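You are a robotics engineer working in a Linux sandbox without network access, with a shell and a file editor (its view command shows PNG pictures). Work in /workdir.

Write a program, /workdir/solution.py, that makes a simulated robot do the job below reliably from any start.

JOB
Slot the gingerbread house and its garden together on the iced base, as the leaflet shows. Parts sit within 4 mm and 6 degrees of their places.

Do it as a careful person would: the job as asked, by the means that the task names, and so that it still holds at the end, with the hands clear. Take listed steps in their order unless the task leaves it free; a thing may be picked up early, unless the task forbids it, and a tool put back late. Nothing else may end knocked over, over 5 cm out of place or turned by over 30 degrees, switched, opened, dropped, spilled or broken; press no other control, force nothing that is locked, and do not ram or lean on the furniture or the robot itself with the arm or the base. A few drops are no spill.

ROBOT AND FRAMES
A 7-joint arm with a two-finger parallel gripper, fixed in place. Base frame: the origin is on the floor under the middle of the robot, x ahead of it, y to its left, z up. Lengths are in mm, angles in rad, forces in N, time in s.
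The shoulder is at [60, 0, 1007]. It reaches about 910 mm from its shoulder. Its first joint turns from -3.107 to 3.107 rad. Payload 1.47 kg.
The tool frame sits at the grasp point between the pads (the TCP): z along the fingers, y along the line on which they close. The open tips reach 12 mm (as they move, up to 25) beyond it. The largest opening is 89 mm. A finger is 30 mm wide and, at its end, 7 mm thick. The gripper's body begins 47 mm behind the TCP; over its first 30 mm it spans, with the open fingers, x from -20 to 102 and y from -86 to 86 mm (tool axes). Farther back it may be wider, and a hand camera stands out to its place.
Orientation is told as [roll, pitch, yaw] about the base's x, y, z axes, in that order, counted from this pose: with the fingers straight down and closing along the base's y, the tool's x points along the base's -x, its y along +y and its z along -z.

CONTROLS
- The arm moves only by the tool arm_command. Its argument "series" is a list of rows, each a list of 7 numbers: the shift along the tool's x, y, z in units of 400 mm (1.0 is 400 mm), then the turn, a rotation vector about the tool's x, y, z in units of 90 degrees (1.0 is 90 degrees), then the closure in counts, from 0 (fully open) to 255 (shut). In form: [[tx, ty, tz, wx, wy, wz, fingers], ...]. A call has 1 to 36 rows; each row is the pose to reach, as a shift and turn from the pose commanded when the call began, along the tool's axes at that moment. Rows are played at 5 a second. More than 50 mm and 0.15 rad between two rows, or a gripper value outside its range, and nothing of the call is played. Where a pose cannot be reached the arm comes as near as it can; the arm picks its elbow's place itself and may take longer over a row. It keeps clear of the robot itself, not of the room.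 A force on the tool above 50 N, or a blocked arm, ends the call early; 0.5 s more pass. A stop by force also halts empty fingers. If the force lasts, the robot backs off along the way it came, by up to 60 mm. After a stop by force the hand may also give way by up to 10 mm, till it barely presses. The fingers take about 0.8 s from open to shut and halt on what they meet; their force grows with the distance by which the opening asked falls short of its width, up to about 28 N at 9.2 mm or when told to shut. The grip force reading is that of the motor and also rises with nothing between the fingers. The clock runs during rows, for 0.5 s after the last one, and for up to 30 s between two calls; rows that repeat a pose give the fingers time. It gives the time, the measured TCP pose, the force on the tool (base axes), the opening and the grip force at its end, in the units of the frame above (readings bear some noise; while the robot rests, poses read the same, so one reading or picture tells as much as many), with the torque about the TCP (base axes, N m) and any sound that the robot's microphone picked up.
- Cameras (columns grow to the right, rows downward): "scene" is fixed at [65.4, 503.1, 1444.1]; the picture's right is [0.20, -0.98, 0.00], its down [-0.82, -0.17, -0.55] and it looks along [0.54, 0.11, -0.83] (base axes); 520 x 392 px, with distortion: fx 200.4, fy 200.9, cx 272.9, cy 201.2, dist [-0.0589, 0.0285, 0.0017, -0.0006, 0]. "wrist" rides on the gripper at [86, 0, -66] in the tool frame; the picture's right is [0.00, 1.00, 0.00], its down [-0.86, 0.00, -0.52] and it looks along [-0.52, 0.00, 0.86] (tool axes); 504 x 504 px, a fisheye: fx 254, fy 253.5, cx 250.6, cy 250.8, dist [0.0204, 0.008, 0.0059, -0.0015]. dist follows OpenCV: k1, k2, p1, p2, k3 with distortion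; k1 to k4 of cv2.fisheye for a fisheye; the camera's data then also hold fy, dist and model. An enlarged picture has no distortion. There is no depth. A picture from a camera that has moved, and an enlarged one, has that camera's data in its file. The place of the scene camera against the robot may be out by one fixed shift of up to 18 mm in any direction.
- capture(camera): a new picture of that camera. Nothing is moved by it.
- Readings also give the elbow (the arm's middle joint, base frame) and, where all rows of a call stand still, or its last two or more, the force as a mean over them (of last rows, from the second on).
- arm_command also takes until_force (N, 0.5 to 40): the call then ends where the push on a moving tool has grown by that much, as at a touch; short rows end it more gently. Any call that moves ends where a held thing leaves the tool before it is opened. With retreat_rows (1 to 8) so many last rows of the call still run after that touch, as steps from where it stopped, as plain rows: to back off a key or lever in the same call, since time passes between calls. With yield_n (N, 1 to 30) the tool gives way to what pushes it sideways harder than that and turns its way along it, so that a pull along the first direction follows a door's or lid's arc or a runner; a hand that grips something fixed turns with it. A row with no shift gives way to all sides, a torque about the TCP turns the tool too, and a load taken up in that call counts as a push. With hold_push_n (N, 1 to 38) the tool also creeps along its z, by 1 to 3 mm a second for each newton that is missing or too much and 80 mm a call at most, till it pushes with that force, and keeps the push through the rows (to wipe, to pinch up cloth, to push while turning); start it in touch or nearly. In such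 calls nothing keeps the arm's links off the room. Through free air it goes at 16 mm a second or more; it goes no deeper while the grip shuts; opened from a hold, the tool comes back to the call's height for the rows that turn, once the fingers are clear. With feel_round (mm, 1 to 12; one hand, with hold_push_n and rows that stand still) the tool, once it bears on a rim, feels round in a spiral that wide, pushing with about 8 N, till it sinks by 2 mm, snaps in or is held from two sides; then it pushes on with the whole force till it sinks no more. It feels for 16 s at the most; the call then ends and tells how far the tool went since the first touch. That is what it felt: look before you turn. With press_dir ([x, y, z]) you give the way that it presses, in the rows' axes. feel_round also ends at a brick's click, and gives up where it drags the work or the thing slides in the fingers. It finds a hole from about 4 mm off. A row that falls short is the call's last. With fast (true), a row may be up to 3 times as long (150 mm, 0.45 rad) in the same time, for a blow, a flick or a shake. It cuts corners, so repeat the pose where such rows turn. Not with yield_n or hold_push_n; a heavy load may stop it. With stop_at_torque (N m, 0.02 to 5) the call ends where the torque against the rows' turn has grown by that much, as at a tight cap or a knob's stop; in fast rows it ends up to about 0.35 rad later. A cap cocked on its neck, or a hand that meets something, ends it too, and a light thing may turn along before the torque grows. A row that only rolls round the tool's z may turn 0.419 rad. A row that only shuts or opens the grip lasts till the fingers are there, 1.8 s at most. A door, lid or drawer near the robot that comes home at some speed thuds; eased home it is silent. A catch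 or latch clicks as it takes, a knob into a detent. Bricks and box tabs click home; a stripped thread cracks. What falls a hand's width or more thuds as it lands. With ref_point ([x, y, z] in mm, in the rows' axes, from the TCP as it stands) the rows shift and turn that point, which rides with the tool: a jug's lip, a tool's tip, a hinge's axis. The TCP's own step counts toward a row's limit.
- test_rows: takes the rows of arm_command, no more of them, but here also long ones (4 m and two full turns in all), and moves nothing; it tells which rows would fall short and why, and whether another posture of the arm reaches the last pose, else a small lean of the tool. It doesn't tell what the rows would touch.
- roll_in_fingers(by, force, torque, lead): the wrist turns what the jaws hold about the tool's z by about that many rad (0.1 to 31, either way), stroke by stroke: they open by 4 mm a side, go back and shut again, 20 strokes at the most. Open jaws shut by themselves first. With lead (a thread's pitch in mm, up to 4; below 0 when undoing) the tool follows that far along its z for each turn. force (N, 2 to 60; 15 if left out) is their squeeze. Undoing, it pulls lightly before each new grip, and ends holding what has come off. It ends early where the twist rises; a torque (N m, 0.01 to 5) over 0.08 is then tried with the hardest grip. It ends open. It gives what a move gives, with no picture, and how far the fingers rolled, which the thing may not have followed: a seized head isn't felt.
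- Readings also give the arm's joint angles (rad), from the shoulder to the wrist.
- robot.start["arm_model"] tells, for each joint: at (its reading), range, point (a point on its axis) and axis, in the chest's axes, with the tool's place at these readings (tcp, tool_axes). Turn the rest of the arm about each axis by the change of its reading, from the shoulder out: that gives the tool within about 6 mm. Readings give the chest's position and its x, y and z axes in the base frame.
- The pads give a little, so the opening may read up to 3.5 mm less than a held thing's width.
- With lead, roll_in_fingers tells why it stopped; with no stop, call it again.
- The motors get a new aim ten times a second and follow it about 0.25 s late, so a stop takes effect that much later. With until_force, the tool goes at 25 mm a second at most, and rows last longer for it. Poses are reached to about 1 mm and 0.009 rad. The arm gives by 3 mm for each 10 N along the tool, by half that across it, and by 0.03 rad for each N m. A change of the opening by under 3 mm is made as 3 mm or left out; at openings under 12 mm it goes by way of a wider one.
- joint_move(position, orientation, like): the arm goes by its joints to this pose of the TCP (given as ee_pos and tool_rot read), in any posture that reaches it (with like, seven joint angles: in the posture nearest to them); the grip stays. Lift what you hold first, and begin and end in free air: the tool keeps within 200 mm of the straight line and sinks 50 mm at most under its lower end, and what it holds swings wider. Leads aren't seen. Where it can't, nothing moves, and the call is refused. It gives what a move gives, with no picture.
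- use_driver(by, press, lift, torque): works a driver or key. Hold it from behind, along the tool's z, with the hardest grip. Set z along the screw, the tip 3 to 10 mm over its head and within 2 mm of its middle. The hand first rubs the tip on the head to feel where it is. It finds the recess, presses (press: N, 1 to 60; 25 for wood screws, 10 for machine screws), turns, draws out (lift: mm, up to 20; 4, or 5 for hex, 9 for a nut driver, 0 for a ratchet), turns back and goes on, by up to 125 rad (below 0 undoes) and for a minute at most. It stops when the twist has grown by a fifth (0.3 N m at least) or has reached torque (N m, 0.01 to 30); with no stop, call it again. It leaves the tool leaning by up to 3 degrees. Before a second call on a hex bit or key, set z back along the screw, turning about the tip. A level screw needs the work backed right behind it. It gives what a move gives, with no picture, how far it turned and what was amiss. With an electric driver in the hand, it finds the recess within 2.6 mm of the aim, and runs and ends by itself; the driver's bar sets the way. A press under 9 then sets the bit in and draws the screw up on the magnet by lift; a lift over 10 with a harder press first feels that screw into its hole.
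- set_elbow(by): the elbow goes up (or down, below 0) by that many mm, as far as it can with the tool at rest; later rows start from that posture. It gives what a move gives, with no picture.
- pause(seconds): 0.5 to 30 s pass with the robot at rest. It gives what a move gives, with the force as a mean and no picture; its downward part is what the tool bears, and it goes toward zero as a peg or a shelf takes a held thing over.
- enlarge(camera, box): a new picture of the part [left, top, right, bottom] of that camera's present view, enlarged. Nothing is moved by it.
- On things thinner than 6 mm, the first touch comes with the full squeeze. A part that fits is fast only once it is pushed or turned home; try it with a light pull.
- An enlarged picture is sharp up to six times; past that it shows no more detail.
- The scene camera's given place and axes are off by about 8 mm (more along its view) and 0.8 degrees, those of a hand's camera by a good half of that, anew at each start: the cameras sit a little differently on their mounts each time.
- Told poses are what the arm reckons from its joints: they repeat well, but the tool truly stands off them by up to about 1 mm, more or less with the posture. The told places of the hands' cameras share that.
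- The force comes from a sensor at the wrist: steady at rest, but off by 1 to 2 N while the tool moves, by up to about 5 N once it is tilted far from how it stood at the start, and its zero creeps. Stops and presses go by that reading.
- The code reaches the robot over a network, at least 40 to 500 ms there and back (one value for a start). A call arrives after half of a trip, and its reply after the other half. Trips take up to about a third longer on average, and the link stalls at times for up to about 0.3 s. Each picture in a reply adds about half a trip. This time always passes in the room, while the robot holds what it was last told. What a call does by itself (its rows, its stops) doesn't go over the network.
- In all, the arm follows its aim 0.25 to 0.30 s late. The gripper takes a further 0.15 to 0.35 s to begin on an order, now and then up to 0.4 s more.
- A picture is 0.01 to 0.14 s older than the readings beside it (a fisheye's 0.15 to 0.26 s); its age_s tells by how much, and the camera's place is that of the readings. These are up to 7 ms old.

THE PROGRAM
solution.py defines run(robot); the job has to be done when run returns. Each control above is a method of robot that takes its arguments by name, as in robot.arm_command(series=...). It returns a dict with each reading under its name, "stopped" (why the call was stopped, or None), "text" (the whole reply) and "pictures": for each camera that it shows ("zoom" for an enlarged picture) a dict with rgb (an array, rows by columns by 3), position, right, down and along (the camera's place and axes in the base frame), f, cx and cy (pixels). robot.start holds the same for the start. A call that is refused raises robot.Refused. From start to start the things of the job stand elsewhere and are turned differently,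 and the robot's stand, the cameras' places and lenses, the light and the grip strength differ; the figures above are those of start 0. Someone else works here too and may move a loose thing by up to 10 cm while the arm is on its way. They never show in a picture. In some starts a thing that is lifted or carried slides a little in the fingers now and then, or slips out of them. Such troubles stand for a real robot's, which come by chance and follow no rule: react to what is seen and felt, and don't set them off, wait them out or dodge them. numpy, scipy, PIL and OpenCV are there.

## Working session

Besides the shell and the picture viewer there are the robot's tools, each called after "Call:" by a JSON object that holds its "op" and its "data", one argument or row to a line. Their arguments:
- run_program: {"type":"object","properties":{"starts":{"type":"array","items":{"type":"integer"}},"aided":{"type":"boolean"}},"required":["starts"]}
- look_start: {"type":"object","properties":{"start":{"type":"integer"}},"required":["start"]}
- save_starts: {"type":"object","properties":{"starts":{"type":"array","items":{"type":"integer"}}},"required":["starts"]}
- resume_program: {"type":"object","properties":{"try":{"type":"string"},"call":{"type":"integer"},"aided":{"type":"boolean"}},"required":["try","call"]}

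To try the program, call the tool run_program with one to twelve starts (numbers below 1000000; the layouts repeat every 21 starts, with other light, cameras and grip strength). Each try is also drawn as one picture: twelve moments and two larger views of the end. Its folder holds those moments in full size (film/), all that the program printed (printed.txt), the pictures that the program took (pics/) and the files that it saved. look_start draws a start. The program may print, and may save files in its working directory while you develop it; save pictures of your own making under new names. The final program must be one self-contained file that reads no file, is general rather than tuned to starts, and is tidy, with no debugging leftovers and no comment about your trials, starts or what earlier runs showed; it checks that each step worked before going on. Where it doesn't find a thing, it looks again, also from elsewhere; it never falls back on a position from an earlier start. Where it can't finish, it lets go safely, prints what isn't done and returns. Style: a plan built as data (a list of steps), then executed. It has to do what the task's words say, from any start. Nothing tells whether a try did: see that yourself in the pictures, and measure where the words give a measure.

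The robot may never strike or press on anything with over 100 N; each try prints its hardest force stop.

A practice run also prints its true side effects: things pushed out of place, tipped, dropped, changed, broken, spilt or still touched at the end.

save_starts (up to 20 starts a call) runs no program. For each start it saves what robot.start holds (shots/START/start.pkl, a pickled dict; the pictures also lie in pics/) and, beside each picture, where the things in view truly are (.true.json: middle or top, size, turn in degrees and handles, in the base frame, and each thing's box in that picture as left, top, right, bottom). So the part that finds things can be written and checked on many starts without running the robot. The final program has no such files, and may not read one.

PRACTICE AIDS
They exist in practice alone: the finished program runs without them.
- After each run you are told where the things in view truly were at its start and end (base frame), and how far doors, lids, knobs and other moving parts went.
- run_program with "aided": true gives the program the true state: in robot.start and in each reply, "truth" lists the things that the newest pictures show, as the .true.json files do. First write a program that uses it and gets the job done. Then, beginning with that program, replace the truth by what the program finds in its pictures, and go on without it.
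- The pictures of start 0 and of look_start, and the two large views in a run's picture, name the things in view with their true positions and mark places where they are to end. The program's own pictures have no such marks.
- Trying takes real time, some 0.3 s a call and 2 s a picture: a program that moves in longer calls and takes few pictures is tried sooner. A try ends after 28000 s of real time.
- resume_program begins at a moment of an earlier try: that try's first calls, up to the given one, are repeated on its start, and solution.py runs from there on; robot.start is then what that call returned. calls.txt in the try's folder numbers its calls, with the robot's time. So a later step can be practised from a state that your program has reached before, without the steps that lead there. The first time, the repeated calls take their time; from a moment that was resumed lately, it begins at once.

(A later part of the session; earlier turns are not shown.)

```bash
cd /workdir; cat src/70_scene.py
```

```text
# ---------------------------------------------------------------------------------------------
# Looking, and getting about
# ---------------------------------------------------------------------------------------------

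class Eyes:
    """Takes the pictures."""

    def __init__(self, robot, arm):
        self.robot, self.arm, self.wide = robot, arm, robot.start["pictures"]
        self.told_mount = inverse(arm.pose) @ told_pose(self.wide["wrist"])
        self.cameras = {"wrist": Camera(self.told_mount), "scene": Camera(np.eye(4))}
        for name, camera in self.cameras.items():
            camera.gains = grey_gains(self.wide[name]["rgb"])

    def view(self, name, picture):
        carrier = Frame(self.arm.pose if name == "wrist" else told_pose(picture))
        shape = hand(round(self.arm.opening))[name == "scene"]
        return View(picture, self.cameras[name], carrier, Body("hand", shape, self.arm.pose))

    def look(self, name, points=None):
        """A view from that camera, enlarged round the points where they are in sight."""
        wide = self.view(name, self.wide[name])
        places = np.zeros((0, 2)) if points is None else wide.project(points)
        places = places[wide.shows(places, 0)]
        if len(places):
            size = int(np.clip(np.ptp(places, axis=0).max(), 84, 300))
            corner = np.clip((places.min(0) + places.max(0) - size) / 2, 0, (wide.width - size, wide.height - size))
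            left, top = corner.astype(int).tolist()
            picture = self.robot.enlarge(camera=name, box=[left, top, left + size, top + size])["pictures"]["zoom"]
        else:
            picture = self.robot.capture(camera=name)["pictures"][name]
        if name == "wrist":
            self.arm.sighted(told_pose(picture) @ inverse(self.told_mount))
        return self.view(name, picture)


def around(body, margin):
    """The corners of a box round the body."""
    return carry(body.pose, list(product(*zip(body.shape.low - margin, body.shape.high + margin))))


def side_in_sight(part, lenses, bodies):
    """How much of a part's side can be seen from each of the lenses' places."""
    points = carry(part.pose, part.shape.points[::len(part.shape.points) // 24 + 1])
    sights = unit(lenses[:, None] - points)
    rays = points[:, None] + sights[:, :, None] * np.arange(5, 125, 5)[:, None]
    size = part.shape.high - part.shape.low
    seen = np.abs(sights @ part.pose[:3, :2]) @ unit(size[1::-1])
    for body in bodies:
        if body is not part and body.shape.distance(carry(inverse(body.pose), points), 90).min() < 90:
            seen *= body.shape.distance(carry(inverse(body.pose), rays), 1).min(-1) > 0
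    return seen.mean(1)


class Mover:
    """Takes the hand, and what it holds, from place to place without touching anything."""

    ROOM = 16.0
    LENS = np.array([86.0, 0.0, -66.0])
    UNSEEN = (Body("loose things", TABLE, shift(z=TABLE_HEIGHT + 52)),)

    def __init__(self, arm, bodies):
        self.arm, self.kinematics, self.bodies = arm, arm.kinematics, bodies

    def room(self, poses, cap=ROOM, also=()):
        arm, poses = self.arm, np.reshape(poses, (-1, 4, 4))
        others = [body for body in self.bodies if not body.rides_on(arm.tool)] + list(also)
        moving = [(hand(round(arm.opening))[1], np.eye(4))]
        moving += [(body.shape, inverse(arm.pose) @ body.pose) for body in self.bodies if body.rides_on(arm.tool)]
        return np.min([clearance(shape, poses @ T, others, cap) for shape, T in moving], 0)

    def passable(self, poses, room):
        steps = np.array(steps_through(poses, 12, 0.08))
        return self.kinematics.strain(steps).max() < np.inf and self.room(steps, room + 0.1).min() >= room

    def ways_out(self, T):
        """Poses in free air to which a straight move leads from the pose, with their distances."""
        room = min(6, self.room(T)[0]) - 1
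        for lift, pull in product((0, 35, 70, 110, 160, 230), (0, 60, 140)):
            way = shift(*(lift * Z - pull * self.kinematics.outward(T[:3, 3]))) @ T
            if self.kinematics.strain(way) < np.inf and self.room(way, also=self.UNSEEN)[0] >= self.ROOM:
                if lift + pull == 0 or self.kinematics.stretch(T) > 640 or self.passable([T, way], room):
                    yield lift + 1.5 * pull, way

    def route(self, goal):
        arm = self.arm
        (posture,), (awkward,) = self.kinematics.postures(goal)
        if awkward == np.inf:
            raise Trouble("a pose is out of reach")
        windings, (distance, angle) = arm.windings(goal, posture), apart(arm.pose, goal)
        if distance < 130 and angle < 0.5 and not windings:
            if self.passable([arm.pose, goal], min(6, *self.room([arm.pose, goal])) - 1.5):
                return [goal]
        pairs = product(self.ways_out(arm.pose), self.ways_out(goal))
        for (_, out), (_, back) in sorted(pairs, key=lambda pair: pair[0][0] + pair[1][0]):
            sweep = arm.sweep(out, back, windings)
            if self.passable(sweep, self.ROOM - 1):
                return sweep + [goal]
        raise Trouble("no way is free")

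    def travel(self, goal):
        for _ in range(2):
            if self.kinematics.swivel(self.arm.joints) > 0.35:
                self.arm.raise_elbow()
            if self.arm.follow(self.route(goal)):
                return
            if self.arm.stopped:
                break
        raise Trouble("the arm didn't get through")

    def vantages(self, point, distances, part=None):
        """Goes to one pose after another from which the hand camera sees the point, each from a new side.

        With a part, it prefers poses that show the part's side.
        """
        outward, used = bearing(self.kinematics.outward(point)), []
        leans = [(0, 0), (40, 0), (55, 0)] + [(25, towards) for towards in range(0, 360, 60)]
        turns = np.array([tool_turn(outward + yaw * DEG, lean * DEG, outward + towards * DEG)
                          for yaw in range(-140, 141, 35) for lean, towards in leans])
        sights = unit([(-0.18, 0, 1)] + ([(-0.3, -0.8, 1), (-0.3, 0.8, 1)] if part else []))

        def angles(A, B):
            return np.arccos(np.clip((np.einsum("kij,ij->k", A[:, :3, :3], B[:3, :3]) - 1) / 2, -1, 1))

        for distance in distances:
            poses = np.concatenate([shift(*point) @ turns @ shift(*-self.LENS - distance * sight) for sight in sights])
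            lenses = carry_many(poses, self.LENS[None])[:, 0]
            costs = self.kinematics.postures(poses)[1] + 0.5 * leaning(poses) + 0.3 * angles(poses, self.arm.pose)
            for T, lens in used:
                costs += 2 * ramp(-angles(poses, T), -1.6, 0) + 3 * ramp(unit(lenses - point) @ unit(lens - point), 0.8, 1)
            if part:
                costs -= 7 * side_in_sight(part, lenses, self.bodies)
            costs[self.room(poses, 30) < 30] = np.inf
            for k in np.argsort(costs)[:min(6, np.isfinite(costs).sum())]:
                try:
                    self.travel(poses[k])
                except Trouble:
                    continue
                used.append((poses[k], lenses[k]))
                yield
                break

    def overview(self, heading, lean):
        """Goes high up, to look over the table in that direction."""
        shoulder = self.kinematics.points[1] * (1, 1, 0)
        T = shift(*shoulder) @ turn(Z, heading) @ shift(330 + 160 * lean, 0, TABLE_HEIGHT + 370) @ tool_turn(0, lean)
        if self.arm.pose[2, 3] < TABLE_HEIGHT + 340:
            with suppress(Trouble):
                return self.travel(T)
        if not self.arm.jump(T, self.kinematics.postures(T)[0][0]):
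            self.travel(T)


# ---------------------------------------------------------------------------------------------
# Keeping track of where things are
# ---------------------------------------------------------------------------------------------

BOARDS = {"base": (BASE, BASE_MARKS), "rack": (RACK, RACK_MARKS), "tray": (TRAY, TRAY_MARKS)}
ON_TABLE = freedom((5, 5, 0.03), (0.03, 0.03, 1.5))
JUST_MEASURED = freedom((1.5, 1.5, 0.03), (0.03, 0.03, 0.4))
UNDER_HAND = freedom((5, 5, 1), (0.15, 0.15, 1.5))


class Scene:
    """Finds the things on the table and measures them."""

    def __init__(self, eyes, mover):
        self.eyes, self.mover, self.bodies = eyes, mover, mover.bodies
        self.table = Body("table", TABLE, shift(z=TABLE_HEIGHT))
        self.boards = {name: Body(name, shape, np.eye(4)) for name, (shape, _) in BOARDS.items()}
        self.base, self.leaflet = self.boards["base"], Body("leaflet", LEAFLET, np.eye(4))
        self.parts = [Part(step, step.stock, self.boards[step.board]) if step.board else Part(step, np.eye(4))
                      for step in PLAN]
        self.bodies.append(self.table)

    def load(self, board):
        return [board] + [part for part in self.parts if part.parent is board]

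    def know(self, *bodies):
        self.bodies += [body for body in bodies if body not in self.bodies]

    def forget(self, body):
        self.bodies[:] = [other for other in self.bodies if other is not body]

    def fit(self, views, bodies, free, reach, priors=None):
        """A fit in which boards lie level on the table, and the fixed camera may be a little off."""
        level = {board: spot(*board.position[:2], self.table.position[2] + BOARD, bearing(board.pose[:, 0]))
                 for board in self.boards.values() if board in free}
        fixed = self.eyes.cameras["scene"]
        if any(view.camera is fixed for view in views):
            free = {fixed: freedom(1.5, 0.02)} | free
        return Fit(views, bodies, free, self.bodies, reach, level | (priors or {}))

    def look_over(self, turns, lean=25):
        """Wide views of the table from high up, round the direction of the base."""
        heading, views = bearing(self.mover.kinematics.outward(self.base.position)), []
        for angle in turns:
            with suppress(Trouble):
                self.mover.overview(np.clip(heading + angle * DEG, -2, 2), lean * DEG)
            views.append(self.eyes.look("wrist"))
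        return views

    def survey(self):
        """Finds the boards and the leaflet, and calibrates both cameras on them."""
        eyes, height = self.eyes, self.table.position[2]
        first = [eyes.view(name, picture) for name, picture in eyes.wide.items()]
        self.base.local = max((vote([view], BASE_MARKS, height) for view in first), key=lambda found: found[0])[1]
        views = self.look_over((0,), 50) + self.look_over((40, 0, -40))
        self.guess_boards(views)
        self.leaflet.local = vote(views, LEAFLET_MARKS, height, 100, 6)[1]
        if clearance(LEAFLET, self.leaflet.pose, self.boards.values(), 5)[0] > -5:
            self.know(self.leaflet)
        for board in self.boards.values():
            self.find_board(board, self.calibrate if board is self.base else self.measure_board)
        self.calibrate_fixed_camera()
        return views

    def guess_boards(self, views):
        for name, board in self.boards.items():
            board.local = vote(views, BOARDS[name][1], self.table.position[2])[1] @ shift(z=BOARD)
            self.know(*self.load(board))

    def find_board(self, board, measure):
        """Measures a board where it should be; if it isn't there, looks for it, farther round each time."""
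        for turns in ((0, 40, -40), (80, 20, -20, -80), (120, 60, -60, -120)):
            if measure(board):
                return
            views = self.look_over(turns)
            board.local = vote(views, BOARDS[board.name][1], self.table.position[2])[1] @ shift(z=BOARD)
        if not measure(board):
            raise Trouble(f"the {board.name} isn't to be seen")

    def calibrate(self, base):
        """Measures the base from several sides, and with it the hand camera's mount and colour cast."""
        camera, views, fit = self.eyes.cameras["wrist"], [], None
        for _ in self.mover.vantages(base.position, (320, 220, 220, 220)):
            views.append(self.eyes.look("wrist", around(base, 10)))
            if len(views) == 1:
                self.balance(views[0])
                if self.fit(views, [base], {base: freedom(10, (0.5, 0.5, 3))}, 14).support(base)[1] < 0.5:
                    return False
        if len(views) > 2:
            fit = self.fit(views, [base], {base: freedom(10, (0.05, 0.05, 3)), camera: freedom(5, 0.6)}, 10,
                           {camera: self.eyes.told_mount})
            self.table.local = shift(z=base.position[2] - BOARD)
        return fit is not None and fit.support(base)[1] > 0.6

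    def balance(self, view):
        """Sets a camera's gains so that the icing on the base is white."""
        cells = np.array(list(product(range(-120, 121, 4), range(-100, 101, 4), [0])))
        places = view.project(carry(self.base.pose, cells))
        columns, rows = places[view.shows(places)].astype(int).T
        if len(rows) > 200:
            view.camera.gains = grey_gains(view.picture["rgb"][rows, columns])
            view.balance()

    def calibrate_fixed_camera(self):
        camera = self.eyes.cameras["scene"]
        views = [self.eyes.look("scene", around(board, 25)) for board in self.boards.values()]
        self.balance(views[0])
        for view in views:
            view.balance()
        seen, guessed = vote(views[:1], BASE_MARKS, self.table.position[2])
        offset = self.base.position - guessed[:3, 3] - BOARD * Z
        if seen > 0.5 and np.linalg.norm(offset) < 50:
            camera.local = shift(*(offset @ views[0].pose[:3, :3]))
        bodies = [body for board in self.boards.values() for body in self.load(board)]
        self.fit(views, bodies, {camera: freedom(15, 1)}, 14, {camera: np.eye(4)})

    def measure_board(self, board):
        """Measures a board and what stands on it from above. Tells whether it is there."""
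        for _ in self.mover.vantages(carry(board.pose, board.shape.centre), (320, 260)):
            view = self.eyes.look("wrist", around(board, 20))
            fit = self.fit([view], self.load(board), {board: freedom((10, 10, 1.5), (0.15, 0.15, 3))}, 16)
            if np.divide(*np.sum([(found, found / (share + 1e-9)) for found, share in
                                  map(fit.support, self.load(board))], 0) + (0, 1)) > 0.5:
                return True
        return False

    def measure(self, part, closely):
        """Measures a part where it should be, or from afar its board. Tells whether it is there."""
        board = part.parent
        view = self.eyes.look("wrist", around(part, 90 if board and not closely else 30))
        if not board:
            part.put(part.pose, Frame(shift(*part.position)))
            fit = self.fit([view], [part], {part.parent: ON_TABLE}, 6 if closely else 10)
        elif closely:
            fit = self.fit([view], self.load(board), {part: part.kind.play, board: JUST_MEASURED}, 3.5)
        else:
            fit = self.fit([view], self.load(board), {board: ON_TABLE}, 10)
        found = fit.finds(part) or (board and not closely and fit.finds(board))
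        if not found:
            fit.undo()
        part.put(part.pose, board)
        return found

    def measure_held(self, part, place, least_slip=None):
        """Measures how the part lies in the fingers, and the board under it. Tells whether the board is there.

        The hand camera judges heights poorly. So the part is taken to sit as deep in the fingers as it
        did, unless both cameras together show that it has slid by more than least_slip.
        """
        board, goal, hold = place.parent, Body("", part.shape, place.pose), part.parent
        near = [body for body in self.load(board)[1:] if np.linalg.norm(body.position - goal.position) < 110]
        view = self.eyes.look("wrist", np.r_[around(part, 8), around(goal, 20)])

        def fitted(views, slid, reach):
            free = {board: UNDER_HAND, hold: hold.play(slid)} | {body: freedom(0.5, 0.3) for body in near}
            return self.fit(views, [board, part] + near, free, reach, {hold: hold.likeliest()})

        if least_slip:
            fit = fitted([view, self.eyes.look("scene", around(goal, 70))], True, 8)
            slip = between(fit.before[hold], hold.local)
            if not fit.finds(part) or max(abs(slip[2]), 90 * abs(slip[4])) < least_slip:
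                hold.local = fit.before[hold]
        fit = fitted([view], False, 5)
        return any(fit.finds(body) for body in [board] + near)

    def examine(self, part, from_here=False):
        """Measures a part from two sides. Tells whether it is about where it should be."""
        points, board = around(part, 25), part.parent
        views = [self.eyes.look("wrist", points)] if from_here else []
        for _ in self.mover.vantages(points.mean(0), [200] * (2 - len(views)), part):
            views.append(self.eyes.look("wrist", points))
        free = {part: part.kind.misfit}
        if board:
            free |= {board: ON_TABLE} | {view.carrier: freedom(0.5, 0.12) for view in views}
        fit = self.fit(views, self.load(board) if board else [part], free, 6)
        if not fit.finds(part):
            fit.undo()
            return False
        if part.kind is SNOWMEN:
            self.find_nose(part, views)
        return True

    def find(self, part, views=()):
        """Finds a part that is on no board, going by what stands out in wide views."""
        self.forget(part)
        tried = []
        for turns in ((0, 40, -40), (20, -20, -65, 65), (0, 45, 90, -45, -90)):
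            for point in self.hunches(part, views or self.look_over(turns))[:4]:
                if sum(np.linalg.norm(point - other) < 30 for other in tried) < 2:
                    tried.append(point)
                    if self.identify(part, point):
                        return self.know(part)
            views = ()
        raise Trouble(f"the {part.name} isn't to be seen")

    def hunches(self, part, views):
        """Points within reach where the views show something unknown, the likeliest first."""
        known = [body for body in self.bodies if body is not self.table]
        cells = plane(self.table.position[2] + 28)
        busy, seen = sum(corners_and_curves(view, view.cover(known + [view.hand], 4) | view.cover(
            [body for body in known if body is self.leaflet], 20), cells[0, 0, 2]) for view in views)
        reach = np.linalg.norm((cells - self.mover.kinematics.points[1])[..., :2], axis=-1)
        score = busy / (seen + 1) * (reach > 250) * (reach < 950)
        for body in known:
            if body.parent is None:
                margin = 28 if body is self.leaflet else 8
                score *= body.shape.distance(carry(inverse(body.pose), cells - 18 * Z), 30) > margin
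        peaks = (score == maximum_filter(score, 19)) & (score > 0.03)
        return cells[peaks][np.argsort(-score[peaks])]

    def identify(self, part, point):
        """Looks closely whether the part is near the point, and measures how it lies."""
        shape, views, table = part.shape, [], self.table.position[2]
        box = point + 2 * shape.radius * np.array(list(product((-1, 1), (-1, 1), (-0.5, 0.5))))
        for _ in self.mover.vantages(point, (220, 220)):
            views.append(self.eyes.look("wrist", box))
        if not views:
            return False
        rests = [np.eye(4)] + [turn(Z, yaw * DEG) @ turn(X, 98 * DEG) for yaw in range(0, 360, 10)]
        best = (0, None)
        for T in likely_poses(views, shape, rests, point, table, [0], 8):
            part.put(T)
            share = Fit(views, [part], {part: freedom(6, (8, 8, 1))}, self.bodies + [part], 3).support(part)[1]
            best = max(best, (share, part.pose), key=lambda result: result[0])
        if best[0] > 0.6:
            part.put(best[1])
            self.find_nose(part, views)
        return best[0] > 0.6

    def find_nose(self, snowman, views):
        """Turns the snowman about his axis to where the views show his nose. Tells whether they do."""
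        angles, nose = np.arange(0, 360, 1.5) * DEG, np.array([(0, -y, 38) for y in (12.2, 13.2, 14.2)])
        points = carry_many(snowman.pose @ np.array([turn(Z, angle) for angle in angles]), nose)
        score = np.zeros(len(angles))
        for view in views:
            depth, _ = view.trace(points[:, 1], [Body("", Shape(*SNOWMAN.solids[:-1]), snowman.pose)])
            clear = depth > np.linalg.norm(points[:, 1] - view.pose[:3, 3], axis=1)
            score += clear * likeness(ORANGE, view.sample(view.project(points))).mean(1)
        score = gaussian_filter1d(score, 2.5, mode="wrap")
        if score.max() > 0.25:
            snowman.local = snowman.local @ turn(Z, angles[score.argmax()])
        return score.max() > 0.25
```

```bash
cd /workdir; cat src/80_build.py dev/hooks.py; cat dev/mkresume.py dev/log.sh dev/S.py
```

```text
# ---------------------------------------------------------------------------------------------
# Doing the steps
# ---------------------------------------------------------------------------------------------

class Builder:
    """Carries out the plan."""

    def __init__(self, robot):
        self.arm = Arm(robot)
        self.kinematics = self.arm.kinematics
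        self.mover = Mover(self.arm, [])
        self.scene = Scene(Eyes(robot, self.arm), self.mover)
        self.base = self.scene.base

    def prepare(self):
        self.arm.fingers(gap_for(THICK))
        views = self.scene.survey()
        for part in self.scene.parts:
            if part.step.board is None:
                self.scene.find(part, views)
        self.draw_rack_near()

    def draw_rack_near(self):
        """Pulls the rack round a little by one of its parts, if its far parts are hard to reach."""
        rack, kinematics = self.scene.boards["rack"], self.kinematics
        load = self.scene.load(rack)
        others = [body for body in self.scene.bodies if body not in load and body is not self.scene.table]
        far = [part for part in load[1:] if part.kind in (WALLS, GABLES)]
        middle = shift(*RACK.centre)

        def moved(x, y, degrees):
            return rack.pose @ middle @ spot(x, y, 0, degrees * DEG) @ inverse(middle)

        def effort(x, y, degrees):
            total = 3 * any((x, y, degrees)) + np.hypot(x, y) / 30 + abs(degrees) / 15
            for part in far:
                grips, _, costs = grips_of(part.kind)
                poses = moved(x, y, degrees) @ part.local @ grips[grips[:, 2, 2] < -0.7]
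                total += np.min(costs[grips[:, 2, 2] < -0.7] + 2 * leaning(poses)
                                + 2 * kinematics.strain(shift(z=25) @ poses))
            return total

        shifts = [(0, 0)] + [tuple(point) for radius in (20, 38) for point in circle(radius, 0, 0, 7, np.pi, 2 * np.pi)]
        moves = sorted(((*point, degrees) for point in shifts for degrees in range(-21, 22, 7)),
                       key=lambda move: effort(*move))
        for move in moves[:moves.index((0, 0, 0))]:
            way = steps_through([rack.pose, moved(*move)], 8, 0.05)
            if clearance(RACK, way, others, 7).min() >= min(6, clearance(RACK, rack.pose, others, 7)[0] - 1):
                return self.drag(rack, way[-1])

    def drag(self, board, goal):
        """Slides a board over the table by a part that stands in it."""
        for handle in [part for part in self.scene.load(board)[1:] if part.kind is FENCES]:
            transfer = choose_transfer(self.kinematics, handle, [handle.pose], 0, self.scene.bodies)
            if transfer:
                grip = self.grasp(handle, transfer).grip
                way = steps_through([board.pose, goal], 2, 0.01)
                self.arm.follow([T @ handle.local @ grip for T in way], step=3, swing=0.02, until_force=25)
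                board.local = self.arm.pose @ inverse(handle.local @ grip)
                self.let_go(transfer.width)
                return self.scene.find_board(board, self.scene.measure_board)

    def grasp(self, part, transfer):
        """Looks at the part on the way to it, and closes the fingers on it. Returns the transfer as gripped."""
        arm = self.arm
        arm.fingers(gap_for(transfer.width))
        for back, closely in ((2.5 * STANDOFF, False), (STANDOFF, True)):
            if self.kinematics.postures(part.pose @ transfer.grip @ shift(z=-back))[1][0] == np.inf:
                back = STANDOFF
            self.mover.travel(part.pose @ transfer.grip @ shift(z=-back))
            if not self.scene.measure(part, closely):
                raise Trouble(f"the {part.name} isn't where it was")
        T = part.pose @ transfer.grip
        if not arm.follow([T @ shift(z=4 - STANDOFF), T], step=4.5, until_force=4.5):
            self.let_go(transfer.width)
            raise Trouble(f"the fingers met something at the {part.name}")
        lean = np.arctan2(*part.pose[2, 1:3])
        if transfer.width < 10 and DEG < abs(lean) < 12 * DEG:
            part.local = part.local @ shift(z=5) @ turn(X, -lean) @ shift(z=-5)
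            arm.follow([part.pose @ transfer.grip], step=3, swing=0.04, until_force=4.5)
        off = between(part.pose @ transfer.grip, arm.pose) * (1, 0, 1, 0, 1, 0)
        arm.fingers(transfer.width - part.kind.squeeze)
        if not arm.holds or abs(arm.opening - transfer.width) > 2.5:
            self.let_go(transfer.width)
            raise Trouble(f"the fingers missed the {part.name}")
        return transfer._replace(grip=transfer.grip @ twist(off))

    def let_go(self, width):
        self.arm.fingers(gap_for(width))
        self.arm.follow([self.arm.aim @ shift(z=-STANDOFF)], step=10)

    def next_move(self, part):
        """The grip with which to take the part, and the place to which to bring it.

        That is its own place where a grip suits both ends. Else the snowman is stood in his hole
        facing any way, or first turned round where he lies.
        """
        def best(goals, board, entry):
            transfer = choose_transfer(self.kinematics, part, goals, entry, self.scene.bodies)
            return [(transfer, Place(transfer.goal, board, entry))] if transfer else []

        goal, entry = self.base.pose @ part.step.place, part.step.entry
        turns = [turn(Z, angle * DEG) for angle in range(30, 360, 30)]
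        moves = best([goal @ T for T in part.kind.symmetries], self.base, entry)
        if part.kind is SNOWMEN and part.parent is not self.base:
            moves += [(transfer._replace(cost=transfer.cost + 4), place)
                      for transfer, place in best([goal @ T for T in turns], self.base, entry)]
        if not moves and part.parent is None:
            middle, inward = shift(*carry(part.pose, part.shape.centre)), -self.kinematics.outward(part.position)
            goals = [middle @ T @ inverse(middle) @ part.pose for T in turns]
            moves = best([T for T in goals if T[:3, 2] @ inward > 0.6], None, 0)
        if not moves:
            raise Trouble(f"no grip suits the {part.name}")
        return min(moves, key=lambda move: move[0].cost)

    def pick(self, part):
        """Takes the part up."""
        arm, depth = self.arm, part.step.entry if part.parent is self.base else STOCK_DEPTH
        others = [body for body in self.scene.parts if body is not part and body in self.scene.bodies]
        if clearance(part.shape, shift(z=depth + 9) @ part.pose, others, 1)[0] < -2:
            raise Trouble(f"something lies on the {part.name}")
        transfer, goal = self.next_move(part)
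        transfer = self.grasp(part, transfer)
        Hold(arm.tool, part, transfer, Place(part.pose, part.parent, depth), goal)
        if not arm.follow([shift(z=depth + 9) @ arm.aim], step=4):
            raise Trouble(f"the {part.name} didn't come up")

    def put(self, part, place):
        """Sets the held part in the place, lets go and looks at it."""
        Insertion(self.scene, part, place).run()
        width = part.parent.width
        part.put(place.pose, place.parent)
        self.let_go(width)
        if not self.scene.examine(part, from_here=True):
            raise Trouble(f"the {part.name} isn't where it was put")
        if part.parent is self.base and not self.sits(part):
            self.scene.examine(part)

    def sits(self, part):
        distance, angle = part.error(self.base)
        return part.parent is self.base and distance < 3 and angle < 4.5 * DEG

    def recover(self, part):
        """Finds out how things stand after a trouble."""
        arm, scene = self.arm, self.scene
        if part.rides_on(arm.tool):
            if arm.holds:
                return scene.find_board(self.base, scene.measure_board)
            hold = part.parent
            place = min(hold.origin, hold.goal, key=lambda place: np.linalg.norm(place.position - part.position))
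            part.put(place.pose, place.parent)
            self.let_go(hold.width)
        if part in scene.bodies:
            if part.parent:
                scene.find_board(part.parent, scene.measure_board)
            if not scene.examine(part):
                scene.forget(part)

    def achieve(self, part):
        """Works on one step till its part sits in its place."""
        for _ in range(8):
            try:
                if part not in self.scene.bodies:
                    self.scene.find(part)
                if not self.sits(part):
                    if not part.rides_on(self.arm.tool):
                        self.pick(part)
                    self.put(part, part.parent.goal)
                if self.sits(part):
                    return
            except Trouble:
                with suppress(Trouble):
                    self.recover(part)
        raise Trouble(f"the {part.name} can't be put in its place")

    def build(self):
        self.prepare()
        for part in self.scene.parts:
            self.achieve(part)
        for part in self.scene.parts:
            self.scene.examine(part)


def run(robot):
    Builder(robot).build()


# ---- development hooks ----
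import pickle, traceback, time as _time
np.set_printoptions(precision=2, suppress=True, linewidth=200)
DEV = dict(n=0, t=0.0, truth={}, log=open('dev.log', 'w'))
def LOG(*a):
    print('%6.1f' % DEV['t'], *a, file=DEV['log'], flush=True)
def dg(s): return np.r_[s[:3], s[3:] / DEG]
def _draw(view, outlines):
    im = np.ascontiguousarray(view.picture['rgb'][..., ::-1]).copy()
    for o in outlines:
        if o.view is not view: continue
        u = view.project(carry(o.body.pose, o.points)); m = o.matched()
        for p, g in zip(u, m):
            cv2.circle(im, tuple(np.clip(np.round(p * 4), -9999, 9999).astype(int).tolist()), 4, (255, 255, 0) if g > .3 else (255, 0, 255), -1, cv2.LINE_AA, 2)
    return cv2.resize(im, (504, 504 * im.shape[0] // im.shape[1]))
_fit = Fit.__init__
def _fit2(self, views, bodies, free, scenery, reach, priors=None):
    before = {f: f.local for f in free}; t0 = _time.process_time()
    DEV['n'] += 1
    _fit(self, views, bodies, free, scenery, reach, priors)
    ims = [_draw(v, self.outlines) for v in views[:4]]; h = max(i.shape[0] for i in ims)
    cv2.imwrite('fit%03d.jpg' % DEV['n'], np.hstack([np.pad(i, ((0, h - i.shape[0]), (0, 0), (0, 0))) for i in ims]), [1, 88])
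    sup = ' '.join('%s %d/%.2f' % (b.name.replace(' ', '_'), *self.support(b)) for b in bodies if self.support(b)[0] > 0 or b in free or b.parent in free and type(b.parent) is Hold)
    LOG('  fit%03d' % DEV['n'], '%.1fs' % (_time.process_time() - t0), sup[:230])
    for f in list(free)[:3]:
        LOG('       ', getattr(f, 'name', type(f).__name__), dg(between(before[f], f.local)), ('IH %s sd %s' % (dg(between(f.first, f.local)), dg(self.spread(f)))) if type(f) is Hold else '')
Fit.__init__ = _fit2
_vote = vote
def vote(views, pattern, *a):
    s, T = _vote(views, pattern, *a); LOG('  vote', len(views), len(pattern), '%.2f' % s, T[:2, 3], '%.0f' % (bearing(T[:, 0]) / DEG)); return s, T
_take = Arm.take
def _take2(self, reply, aim=None):
    DEV['t'] = reply['t']; DEV['reply'] = reply; _take(self, reply, aim)
    if self.stopped: LOG('  STOP', str(self.stopped)[:70], reply['ft_force'], 'w', self.opening)
    elif aim is not None and apart(aim, self.pose)[0] > 3: LOG('  SHORT', dg(between(aim, self.pose)), self.joints, reply['text'][-150:].replace('\n', ' '))
Arm.take = _take2
_choose = choose_transfer
def choose_transfer(k, part, *a):
    t0 = _time.process_time(); tr = _choose(k, part, *a)
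    LOG('  grip', None if tr is None else (tr.grip[:3, 3].round(), tr.grip[:3, 0].round(1), 'lean %.0f %.0f cost %.1f' % (lean_of(part.pose @ tr.grip) / DEG, lean_of(tr.goal @ tr.grip) / DEG, tr.cost)), '%.1fs' % (_time.process_time() - t0)); return tr
def _wrap(cls, name, after=None):
    f = getattr(cls, name)
    def g(self, *a, **k):
        r = f(self, *a, **k); after(self, a, k, r); return r
    setattr(cls, name, g)
def _held(arm):
    B = DEV['B']
    for p in B.scene.parts:
        if p.rides_on(arm.tool):
            return min((dg(between(B.base.pose @ p.step.place @ y, p.pose)) for y in p.kind.symmetries), key=lambda s: abs(s[3:]).max())
_wrap(Arm, 'follow', lambda s, a, k, r: k.get('until_force') and LOG('  guarded', r, _held(s), DEV['reply']['ft_force']))
_wrap(Arm, 'settle', lambda s, a, k, r: LOG('  settle', _held(s)))
_wrap(Arm, 'fingers', lambda s, a, k, r: s.holds and LOG('  closed', s.opening, 'F', DEV['reply']['grip_force'], 'joints', s.joints))
_wrap(Scene, 'measure_held', lambda s, a, k, r: LOG('  held', _held(s.mover.arm), 'IH', dg(between(a[0].parent.first, a[0].parent.local)).round(1), 'w', s.mover.arm.opening, _truth(a[0])))
_wrap(Scene, 'examine', lambda s, a, k, r: LOG('  examined', r, min((dg(between(s.base.pose @ a[0].step.place @ y, a[0].pose)) for y in a[0].kind.symmetries), key=lambda s: abs(s[3:]).max()).round(1), _truth(a[0])))
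_wrap(Scene, 'hunches', lambda s, a, k, r: LOG('  hunches', np.round(r[:6]).tolist()))
_wrap(Scene, 'find_nose', lambda s, a, k, r: LOG('  nose', r, a[0].position, a[0].pose[:3, 2], '%.1f' % (bearing(a[0].pose[:, 0]) / DEG)))
_wrap(Builder, 'drag', lambda s, a, k, r: LOG('  dragged, off goal', dg(between(a[1], a[0].pose))))
_wrap(Insertion, 'probe', lambda s, a, k, r: LOG('  PROBE', a[0], 'at', dg(s.error()), 'F', r[0], 'end %.1f' % s.far_end(*r)))
_find = Scene.find
def _find2(self, part, views=()):
    if part.kind is not SNOWMEN and DEV.get('halt', 1):
        self.eyes.look('scene'); self.eyes.look('wrist'); self.eyes.look('scene', around(self.base, 200)); raise SystemError('lost ' + part.name)
    return _find(self, part, views)
Scene.find = _find2
_route = Mover.route
def _route2(self, goal):
    t0 = _time.process_time(); r = _route(self, goal)
    if len(r) > 1: LOG('  route', (r[0][:3, 3] - self.arm.pose[:3, 3]).round(), (r[-2][:3, 3] - goal[:3, 3]).round(), '%.1fs' % (_time.process_time() - t0))
    return r
Mover.route = _route2
_move = Builder.achieve
def _move2(self, part, *a):
    LOG('MOVE', part.name); r = _move(self, part, *a)
    LOG('DONE', part.name, min((dg(between(self.base.pose @ part.step.place @ y, part.pose)) for y in part.kind.symmetries), key=lambda s: abs(s[3:]).max())); return r
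Builder.achieve = _move2
_trouble = Trouble.__init__
def _trouble2(self, *a):
    LOG('TROUBLE', *a); _trouble(self, *a)
    if "isn't to be seen" in a[0] and DEV.get('halt', 1):
        for k in ('scene', 'wrist'): DEV['B'].scene.eyes.look(k)
        DEV['B'].scene.eyes.look('scene', around(DEV['B'].base, 200)); raise SystemError('dropped')
Trouble.__init__ = _trouble2
_init = Builder.__init__
def _init2(self, robot): DEV['B'] = self; _init(self, robot)
Builder.__init__ = _init2
_run = run
def run(robot):
    try: _run(robot)
    except Exception as e:
        LOG(traceback.format_exc()); print('EXC', repr(e))
_elbow = Arm.raise_elbow
def _elbow2(self):
    q, t = self.joints, DEV['t']; _elbow(self); LOG('  elbow', q, self.joints, '%.1fs' % (DEV['t'] - t))
Arm.raise_elbow = _elbow2
_wrap(Arm, 'jump', lambda s, a, k, r: LOG('  jump', r, s.joints))
def pack(v): return dict(pic=v.picture, cam='wrist' if v.camera is DEV['B'].scene.eyes.cameras['wrist'] else 'scene', carrier=v.carrier.local, hand=v.hand.local, w=round(DEV['B'].arm.opening))
DEV['looks'] = []
def _look_after(s, a, k, v):
    B = DEV['B']
    DEV['looks'].append(dict(cam=a[0], carrier=v.carrier.local, hand=v.hand.local, w=round(s.arm.opening), t=DEV['t'], fit=DEV['n'] + 1, camlocal=v.camera.local, gains=v.camera.gains,
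                             bodies=[(b.name, b.pose, getattr(b.parent, 'name', None if b.parent is None else 'held')) for b in B.scene.bodies]))
    pickle.dump(DEV['looks'], open('looks.pkl', 'wb'))
_wrap(Eyes, 'look', _look_after)

def _truth(p):
    """the true middle in the part's believed frame, and true yaw and tilt"""
    c = carry(p.pose, p.shape.centre); key = p.name.split()[-1]
    ts = [x for x in DEV['truth'] if key in x['name'] and np.linalg.norm(np.array(x['centre']) - c) < 30]
    if not ts: return ''
    x = min(ts, key=lambda x: np.linalg.norm(np.array(x['centre']) - c))
    return 'TRUE %s yaw %.1f tilt %s' % (carry(inverse(p.pose), x['centre']).round(1) - p.shape.centre.round(1), (x['yaw'] - bearing(p.pose[:, 0]) / DEG + 90) % 180 - 90, x['tilt'])
class _Spy:
    def __init__(s, r): s.r = r
    def note(s, x): DEV['truth'] = x.get('truth', []) + [t for t in DEV['truth'] if DEV.get('tt') == DEV['t']]; DEV['tt'] = DEV['t']; return x
    def capture(s, **k): return s.note(s.r.capture(**k))
    def enlarge(s, **k): return s.note(s.r.enlarge(**k))
_wrap(Eyes, '__init__', lambda s, a, k, r: setattr(s, 'robot', _Spy(s.robot)))
_wrap(Scene, 'measure', lambda s, a, k, r: LOG('  measured', r, _truth(a[0])))

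# ---- resuming ----
DEV['calls'] = 0; DEV['states'] = []
class _Robot:
    def __init__(s, r):
        s._r, s.start, s.Refused = r, dict(r.start), r.Refused
        if 'STATE' in globals():
            s.start.update(STATE['start']); DEV['calls'] = STATE['call']
            s.start['pictures'] = {k: s.capture(camera=k)['pictures'][k] for k in ('scene', 'wrist')}
    def __getattr__(s, name):
        f = getattr(s._r, name)
        def g(**k):
            DEV['calls'] += 1; r = f(**k)
            if 'sound' in r['text'].lower() or 'hear' in r['text'].lower(): LOG('  SOUND', [l for l in r['text'].split('\n') if 'sound' in l.lower() or 'hear' in l.lower()])
            return r
        return g
_run2 = run
def run(robot): _run2(_Robot(robot))
def _dump(B):
    s = B.arm.robot.start
    DEV['states'].append(dict(t=DEV['t'], call=DEV['calls'], start={k: s[k] for k in ('arm_model', 'chest axes', 'chest position')},
        cams={k: (c.local, c.gains) for k, c in B.scene.eyes.cameras.items()},
        bodies=[(b.name, b.pose, getattr(b.parent, 'name', None)) for b in B.scene.bodies]))
    pickle.dump(DEV['states'], open('states.pkl', 'wb'))
_move3 = Builder.achieve
def _move4(self, part, *a):
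    if not self.sits(part): _dump(self)
    return _move3(self, part, *a)
Builder.achieve = _move4
def _restore(self):
    sc = self.scene; named = {b.name: b for b in sc.parts + list(sc.boards.values()) + [sc.table, sc.leaflet]}
    for k, (T, g) in STATE['cams'].items(): sc.eyes.cameras[k].local, sc.eyes.cameras[k].gains = T, g
    for n, T, p in STATE['bodies']: named[n].put(T)
    for n, T, p in STATE['bodies']:
        named[n].put(T, named.get(p)); sc.know(named[n])
if 'STATE' in globals(): Builder.prepare = _restore
"""mkresume.py RUN t [RUN t ...]: writes dev/_state.py with the believed state at the first look after time t; prints the call to resume from"""
exec(open('/workdir/dev/S.py').read())
import base64
run,t=sys.argv[1],float(sys.argv[2])
start=run.split('start')[1]
if os.path.exists(f'/workdir/runs/{run}/states.pkl'):
    S=min(pickle.load(open(f'/workdir/runs/{run}/states.pkl','rb')),key=lambda s:abs(s['t']-t))
else:
    L=looks(run); k=max(k for k,l in enumerate(L) if l['t']<=t+0.05)
    s0=pickle.load(open(f'/workdir/shots/{start}/start.pkl','rb'))
    cams={l['cam']:(l['camlocal'],l['gains']) for l in L[:k+2]}
    calls=[l.split() for l in open(f'/workdir/runs/{run}/calls.txt')]
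    S=dict(t=t,bodies=L[k+1]['bodies'],cams=cams,start={k:s0[k] for k in ('arm_model','chest axes','chest position')},call=max(int(c[0]) for c in calls if float(c[1])<=t+0.05))
open('/workdir/dev/_state.py','w').write('import pickle, base64\nSTATE = pickle.loads(base64.b64decode(%r))\n'%base64.b64encode(pickle.dumps(S)))
print('resume at call',S['call'],'t',S['t'])
#!/bin/bash
# log.sh run [pattern]
grep -v '^ *[0-9.]* \{8\}' /workdir/runs/$1/dev.log | grep -E "${2:-MOVE|DONE|TROUBLE|STOP|SHORT|Error|examined|nose|dragged|line }" | cut -c1-${3:-150}
"""offline helpers on top of the sources"""
import glob,sys,os,json,pickle,time
for _f in sorted(glob.glob('/workdir/src/[0-9]*.py')): exec(compile(open(_f).read(),_f,'exec'),globals())
sys.path.insert(0,'/workdir')
from mont import mont
np.set_printoptions(precision=2,suppress=True,linewidth=200)
def loadpic(f):
    d=json.load(open(f[:-4]+'.json'))
    for k in ('position','right','down','along','dist'):
        if k in d: d[k]=np.array(d[k],float)
    d['rgb']=cv2.imread(f)[...,::-1].copy(); d['file']=f; return d
def loadrun(r,kind=''):
    return [loadpic(f) for f in sorted(glob.glob(f'/workdir/runs/{r}/pics/*{kind}.png'),key=lambda f:int(os.path.basename(f).split('_')[0]))]
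MOUNT0=pose(Rotation.from_matrix(np.array([[0,1,0],[-0.8557,0,-0.5175],[-0.5175,0,0.8557]]).T).as_matrix(),[86.15,0.1,-66.4])
def wview(pic,cam,w=89):
    tool=Frame(told_pose(pic)@inverse(MOUNT0)); return View(pic,cam,tool,Body('hand',hand(int(round(w)))[0],np.eye(4),tool))
def draw(view,outlines,s=1.0):
    im=cv2.resize(np.ascontiguousarray(view.picture['rgb'][...,::-1]),None,fx=s,fy=s,interpolation=cv2.INTER_CUBIC)
    for o in outlines:
        if o.view is not view: continue
        u=view.project(carry(o.body.pose,o.points)); m=o.matched() if o.places is not None else np.zeros(len(u))
        for k,(p,g) in enumerate(zip(u,m)):
            cv2.circle(im,tuple(np.round(((p+.5)*s-.5)*4).astype(int).tolist()),4,(255,255,0) if g>.3 else (255,0,255),-1,cv2.LINE_AA,2)
    return im
def ortho(view,T,x0,x1,y0,y1,s):
    xs=np.arange(x0,x1,1/s)+.5/s; ys=np.arange(y1,y0,-1/s)-.5/s
    A,B=np.meshgrid(xs,ys); u=view.project(carry(T,np.stack([A,B,0*A],-1))).astype(np.float32)
    return cv2.remap(np.ascontiguousarray(view.picture['rgb'][...,::-1]),u[...,0],u[...,1],cv2.INTER_CUBIC)
def grid(im,x0,x1,y0,y1,s,step=10,lab=20):
    ov=im.copy()
    for x in range(int(np.ceil(x0/step))*step,int(x1)+1,step):
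        u=int(round((x-x0)*s-.5)); cv2.line(ov,(u,0),(u,im.shape[0]),(255,255,0),1)
    for y in range(int(np.ceil(y0/step))*step,int(y1)+1,step):
        v=int(round((y1-y)*s-.5)); cv2.line(ov,(0,v),(im.shape[1],v),(255,255,0),1)
    im=cv2.addWeighted(ov,0.3,im,0.7,0)
    for x in range(int(np.ceil(x0/lab))*lab,int(x1)+1,lab): cv2.putText(im,str(x),(int((x-x0)*s)+1,12),0,0.4,(0,255,255),1)
    for y in range(int(np.ceil(y0/lab))*lab,int(y1)+1,lab): cv2.putText(im,str(y),(1,int((y1-y)*s)-2),0,0.4,(0,255,255),1)
    return im
def looks(run):
    """the views that Eyes.look took, with the bodies as then believed"""
    L=pickle.load(open(f'/workdir/runs/{run}/looks.pkl','rb'))
    files=sorted(glob.glob(f'/workdir/runs/{run}/pics/*.png'),key=lambda f:int(os.path.basename(f).split('_')[0]))
    files=[f for f in files if not os.path.basename(f).startswith('000_')]
    files=files[len(files)-len(L):]
    for l,f in zip(L,files): l['file']=f
    return L
def lview(l):
    c=Camera(l['camlocal']); c.gains=l['gains']
    return View(loadpic(l['file']),c,Frame(l['carrier']),Body('hand',hand(l['w'])[l['cam']=='scene'],l['hand']))
def lbodies(l):
    sh={s.label:s.kind.shape for s in PLAN}|dict(table=TABLE,base=BASE,rack=RACK,tray=TRAY,leaflet=LEAFLET)
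    B={n:Body(n,sh[n],T) for n,T,p in l['bodies']}
    for n,T,p in l['bodies']:
        if p in B: B[n].put(T,B[p])
    return B
```

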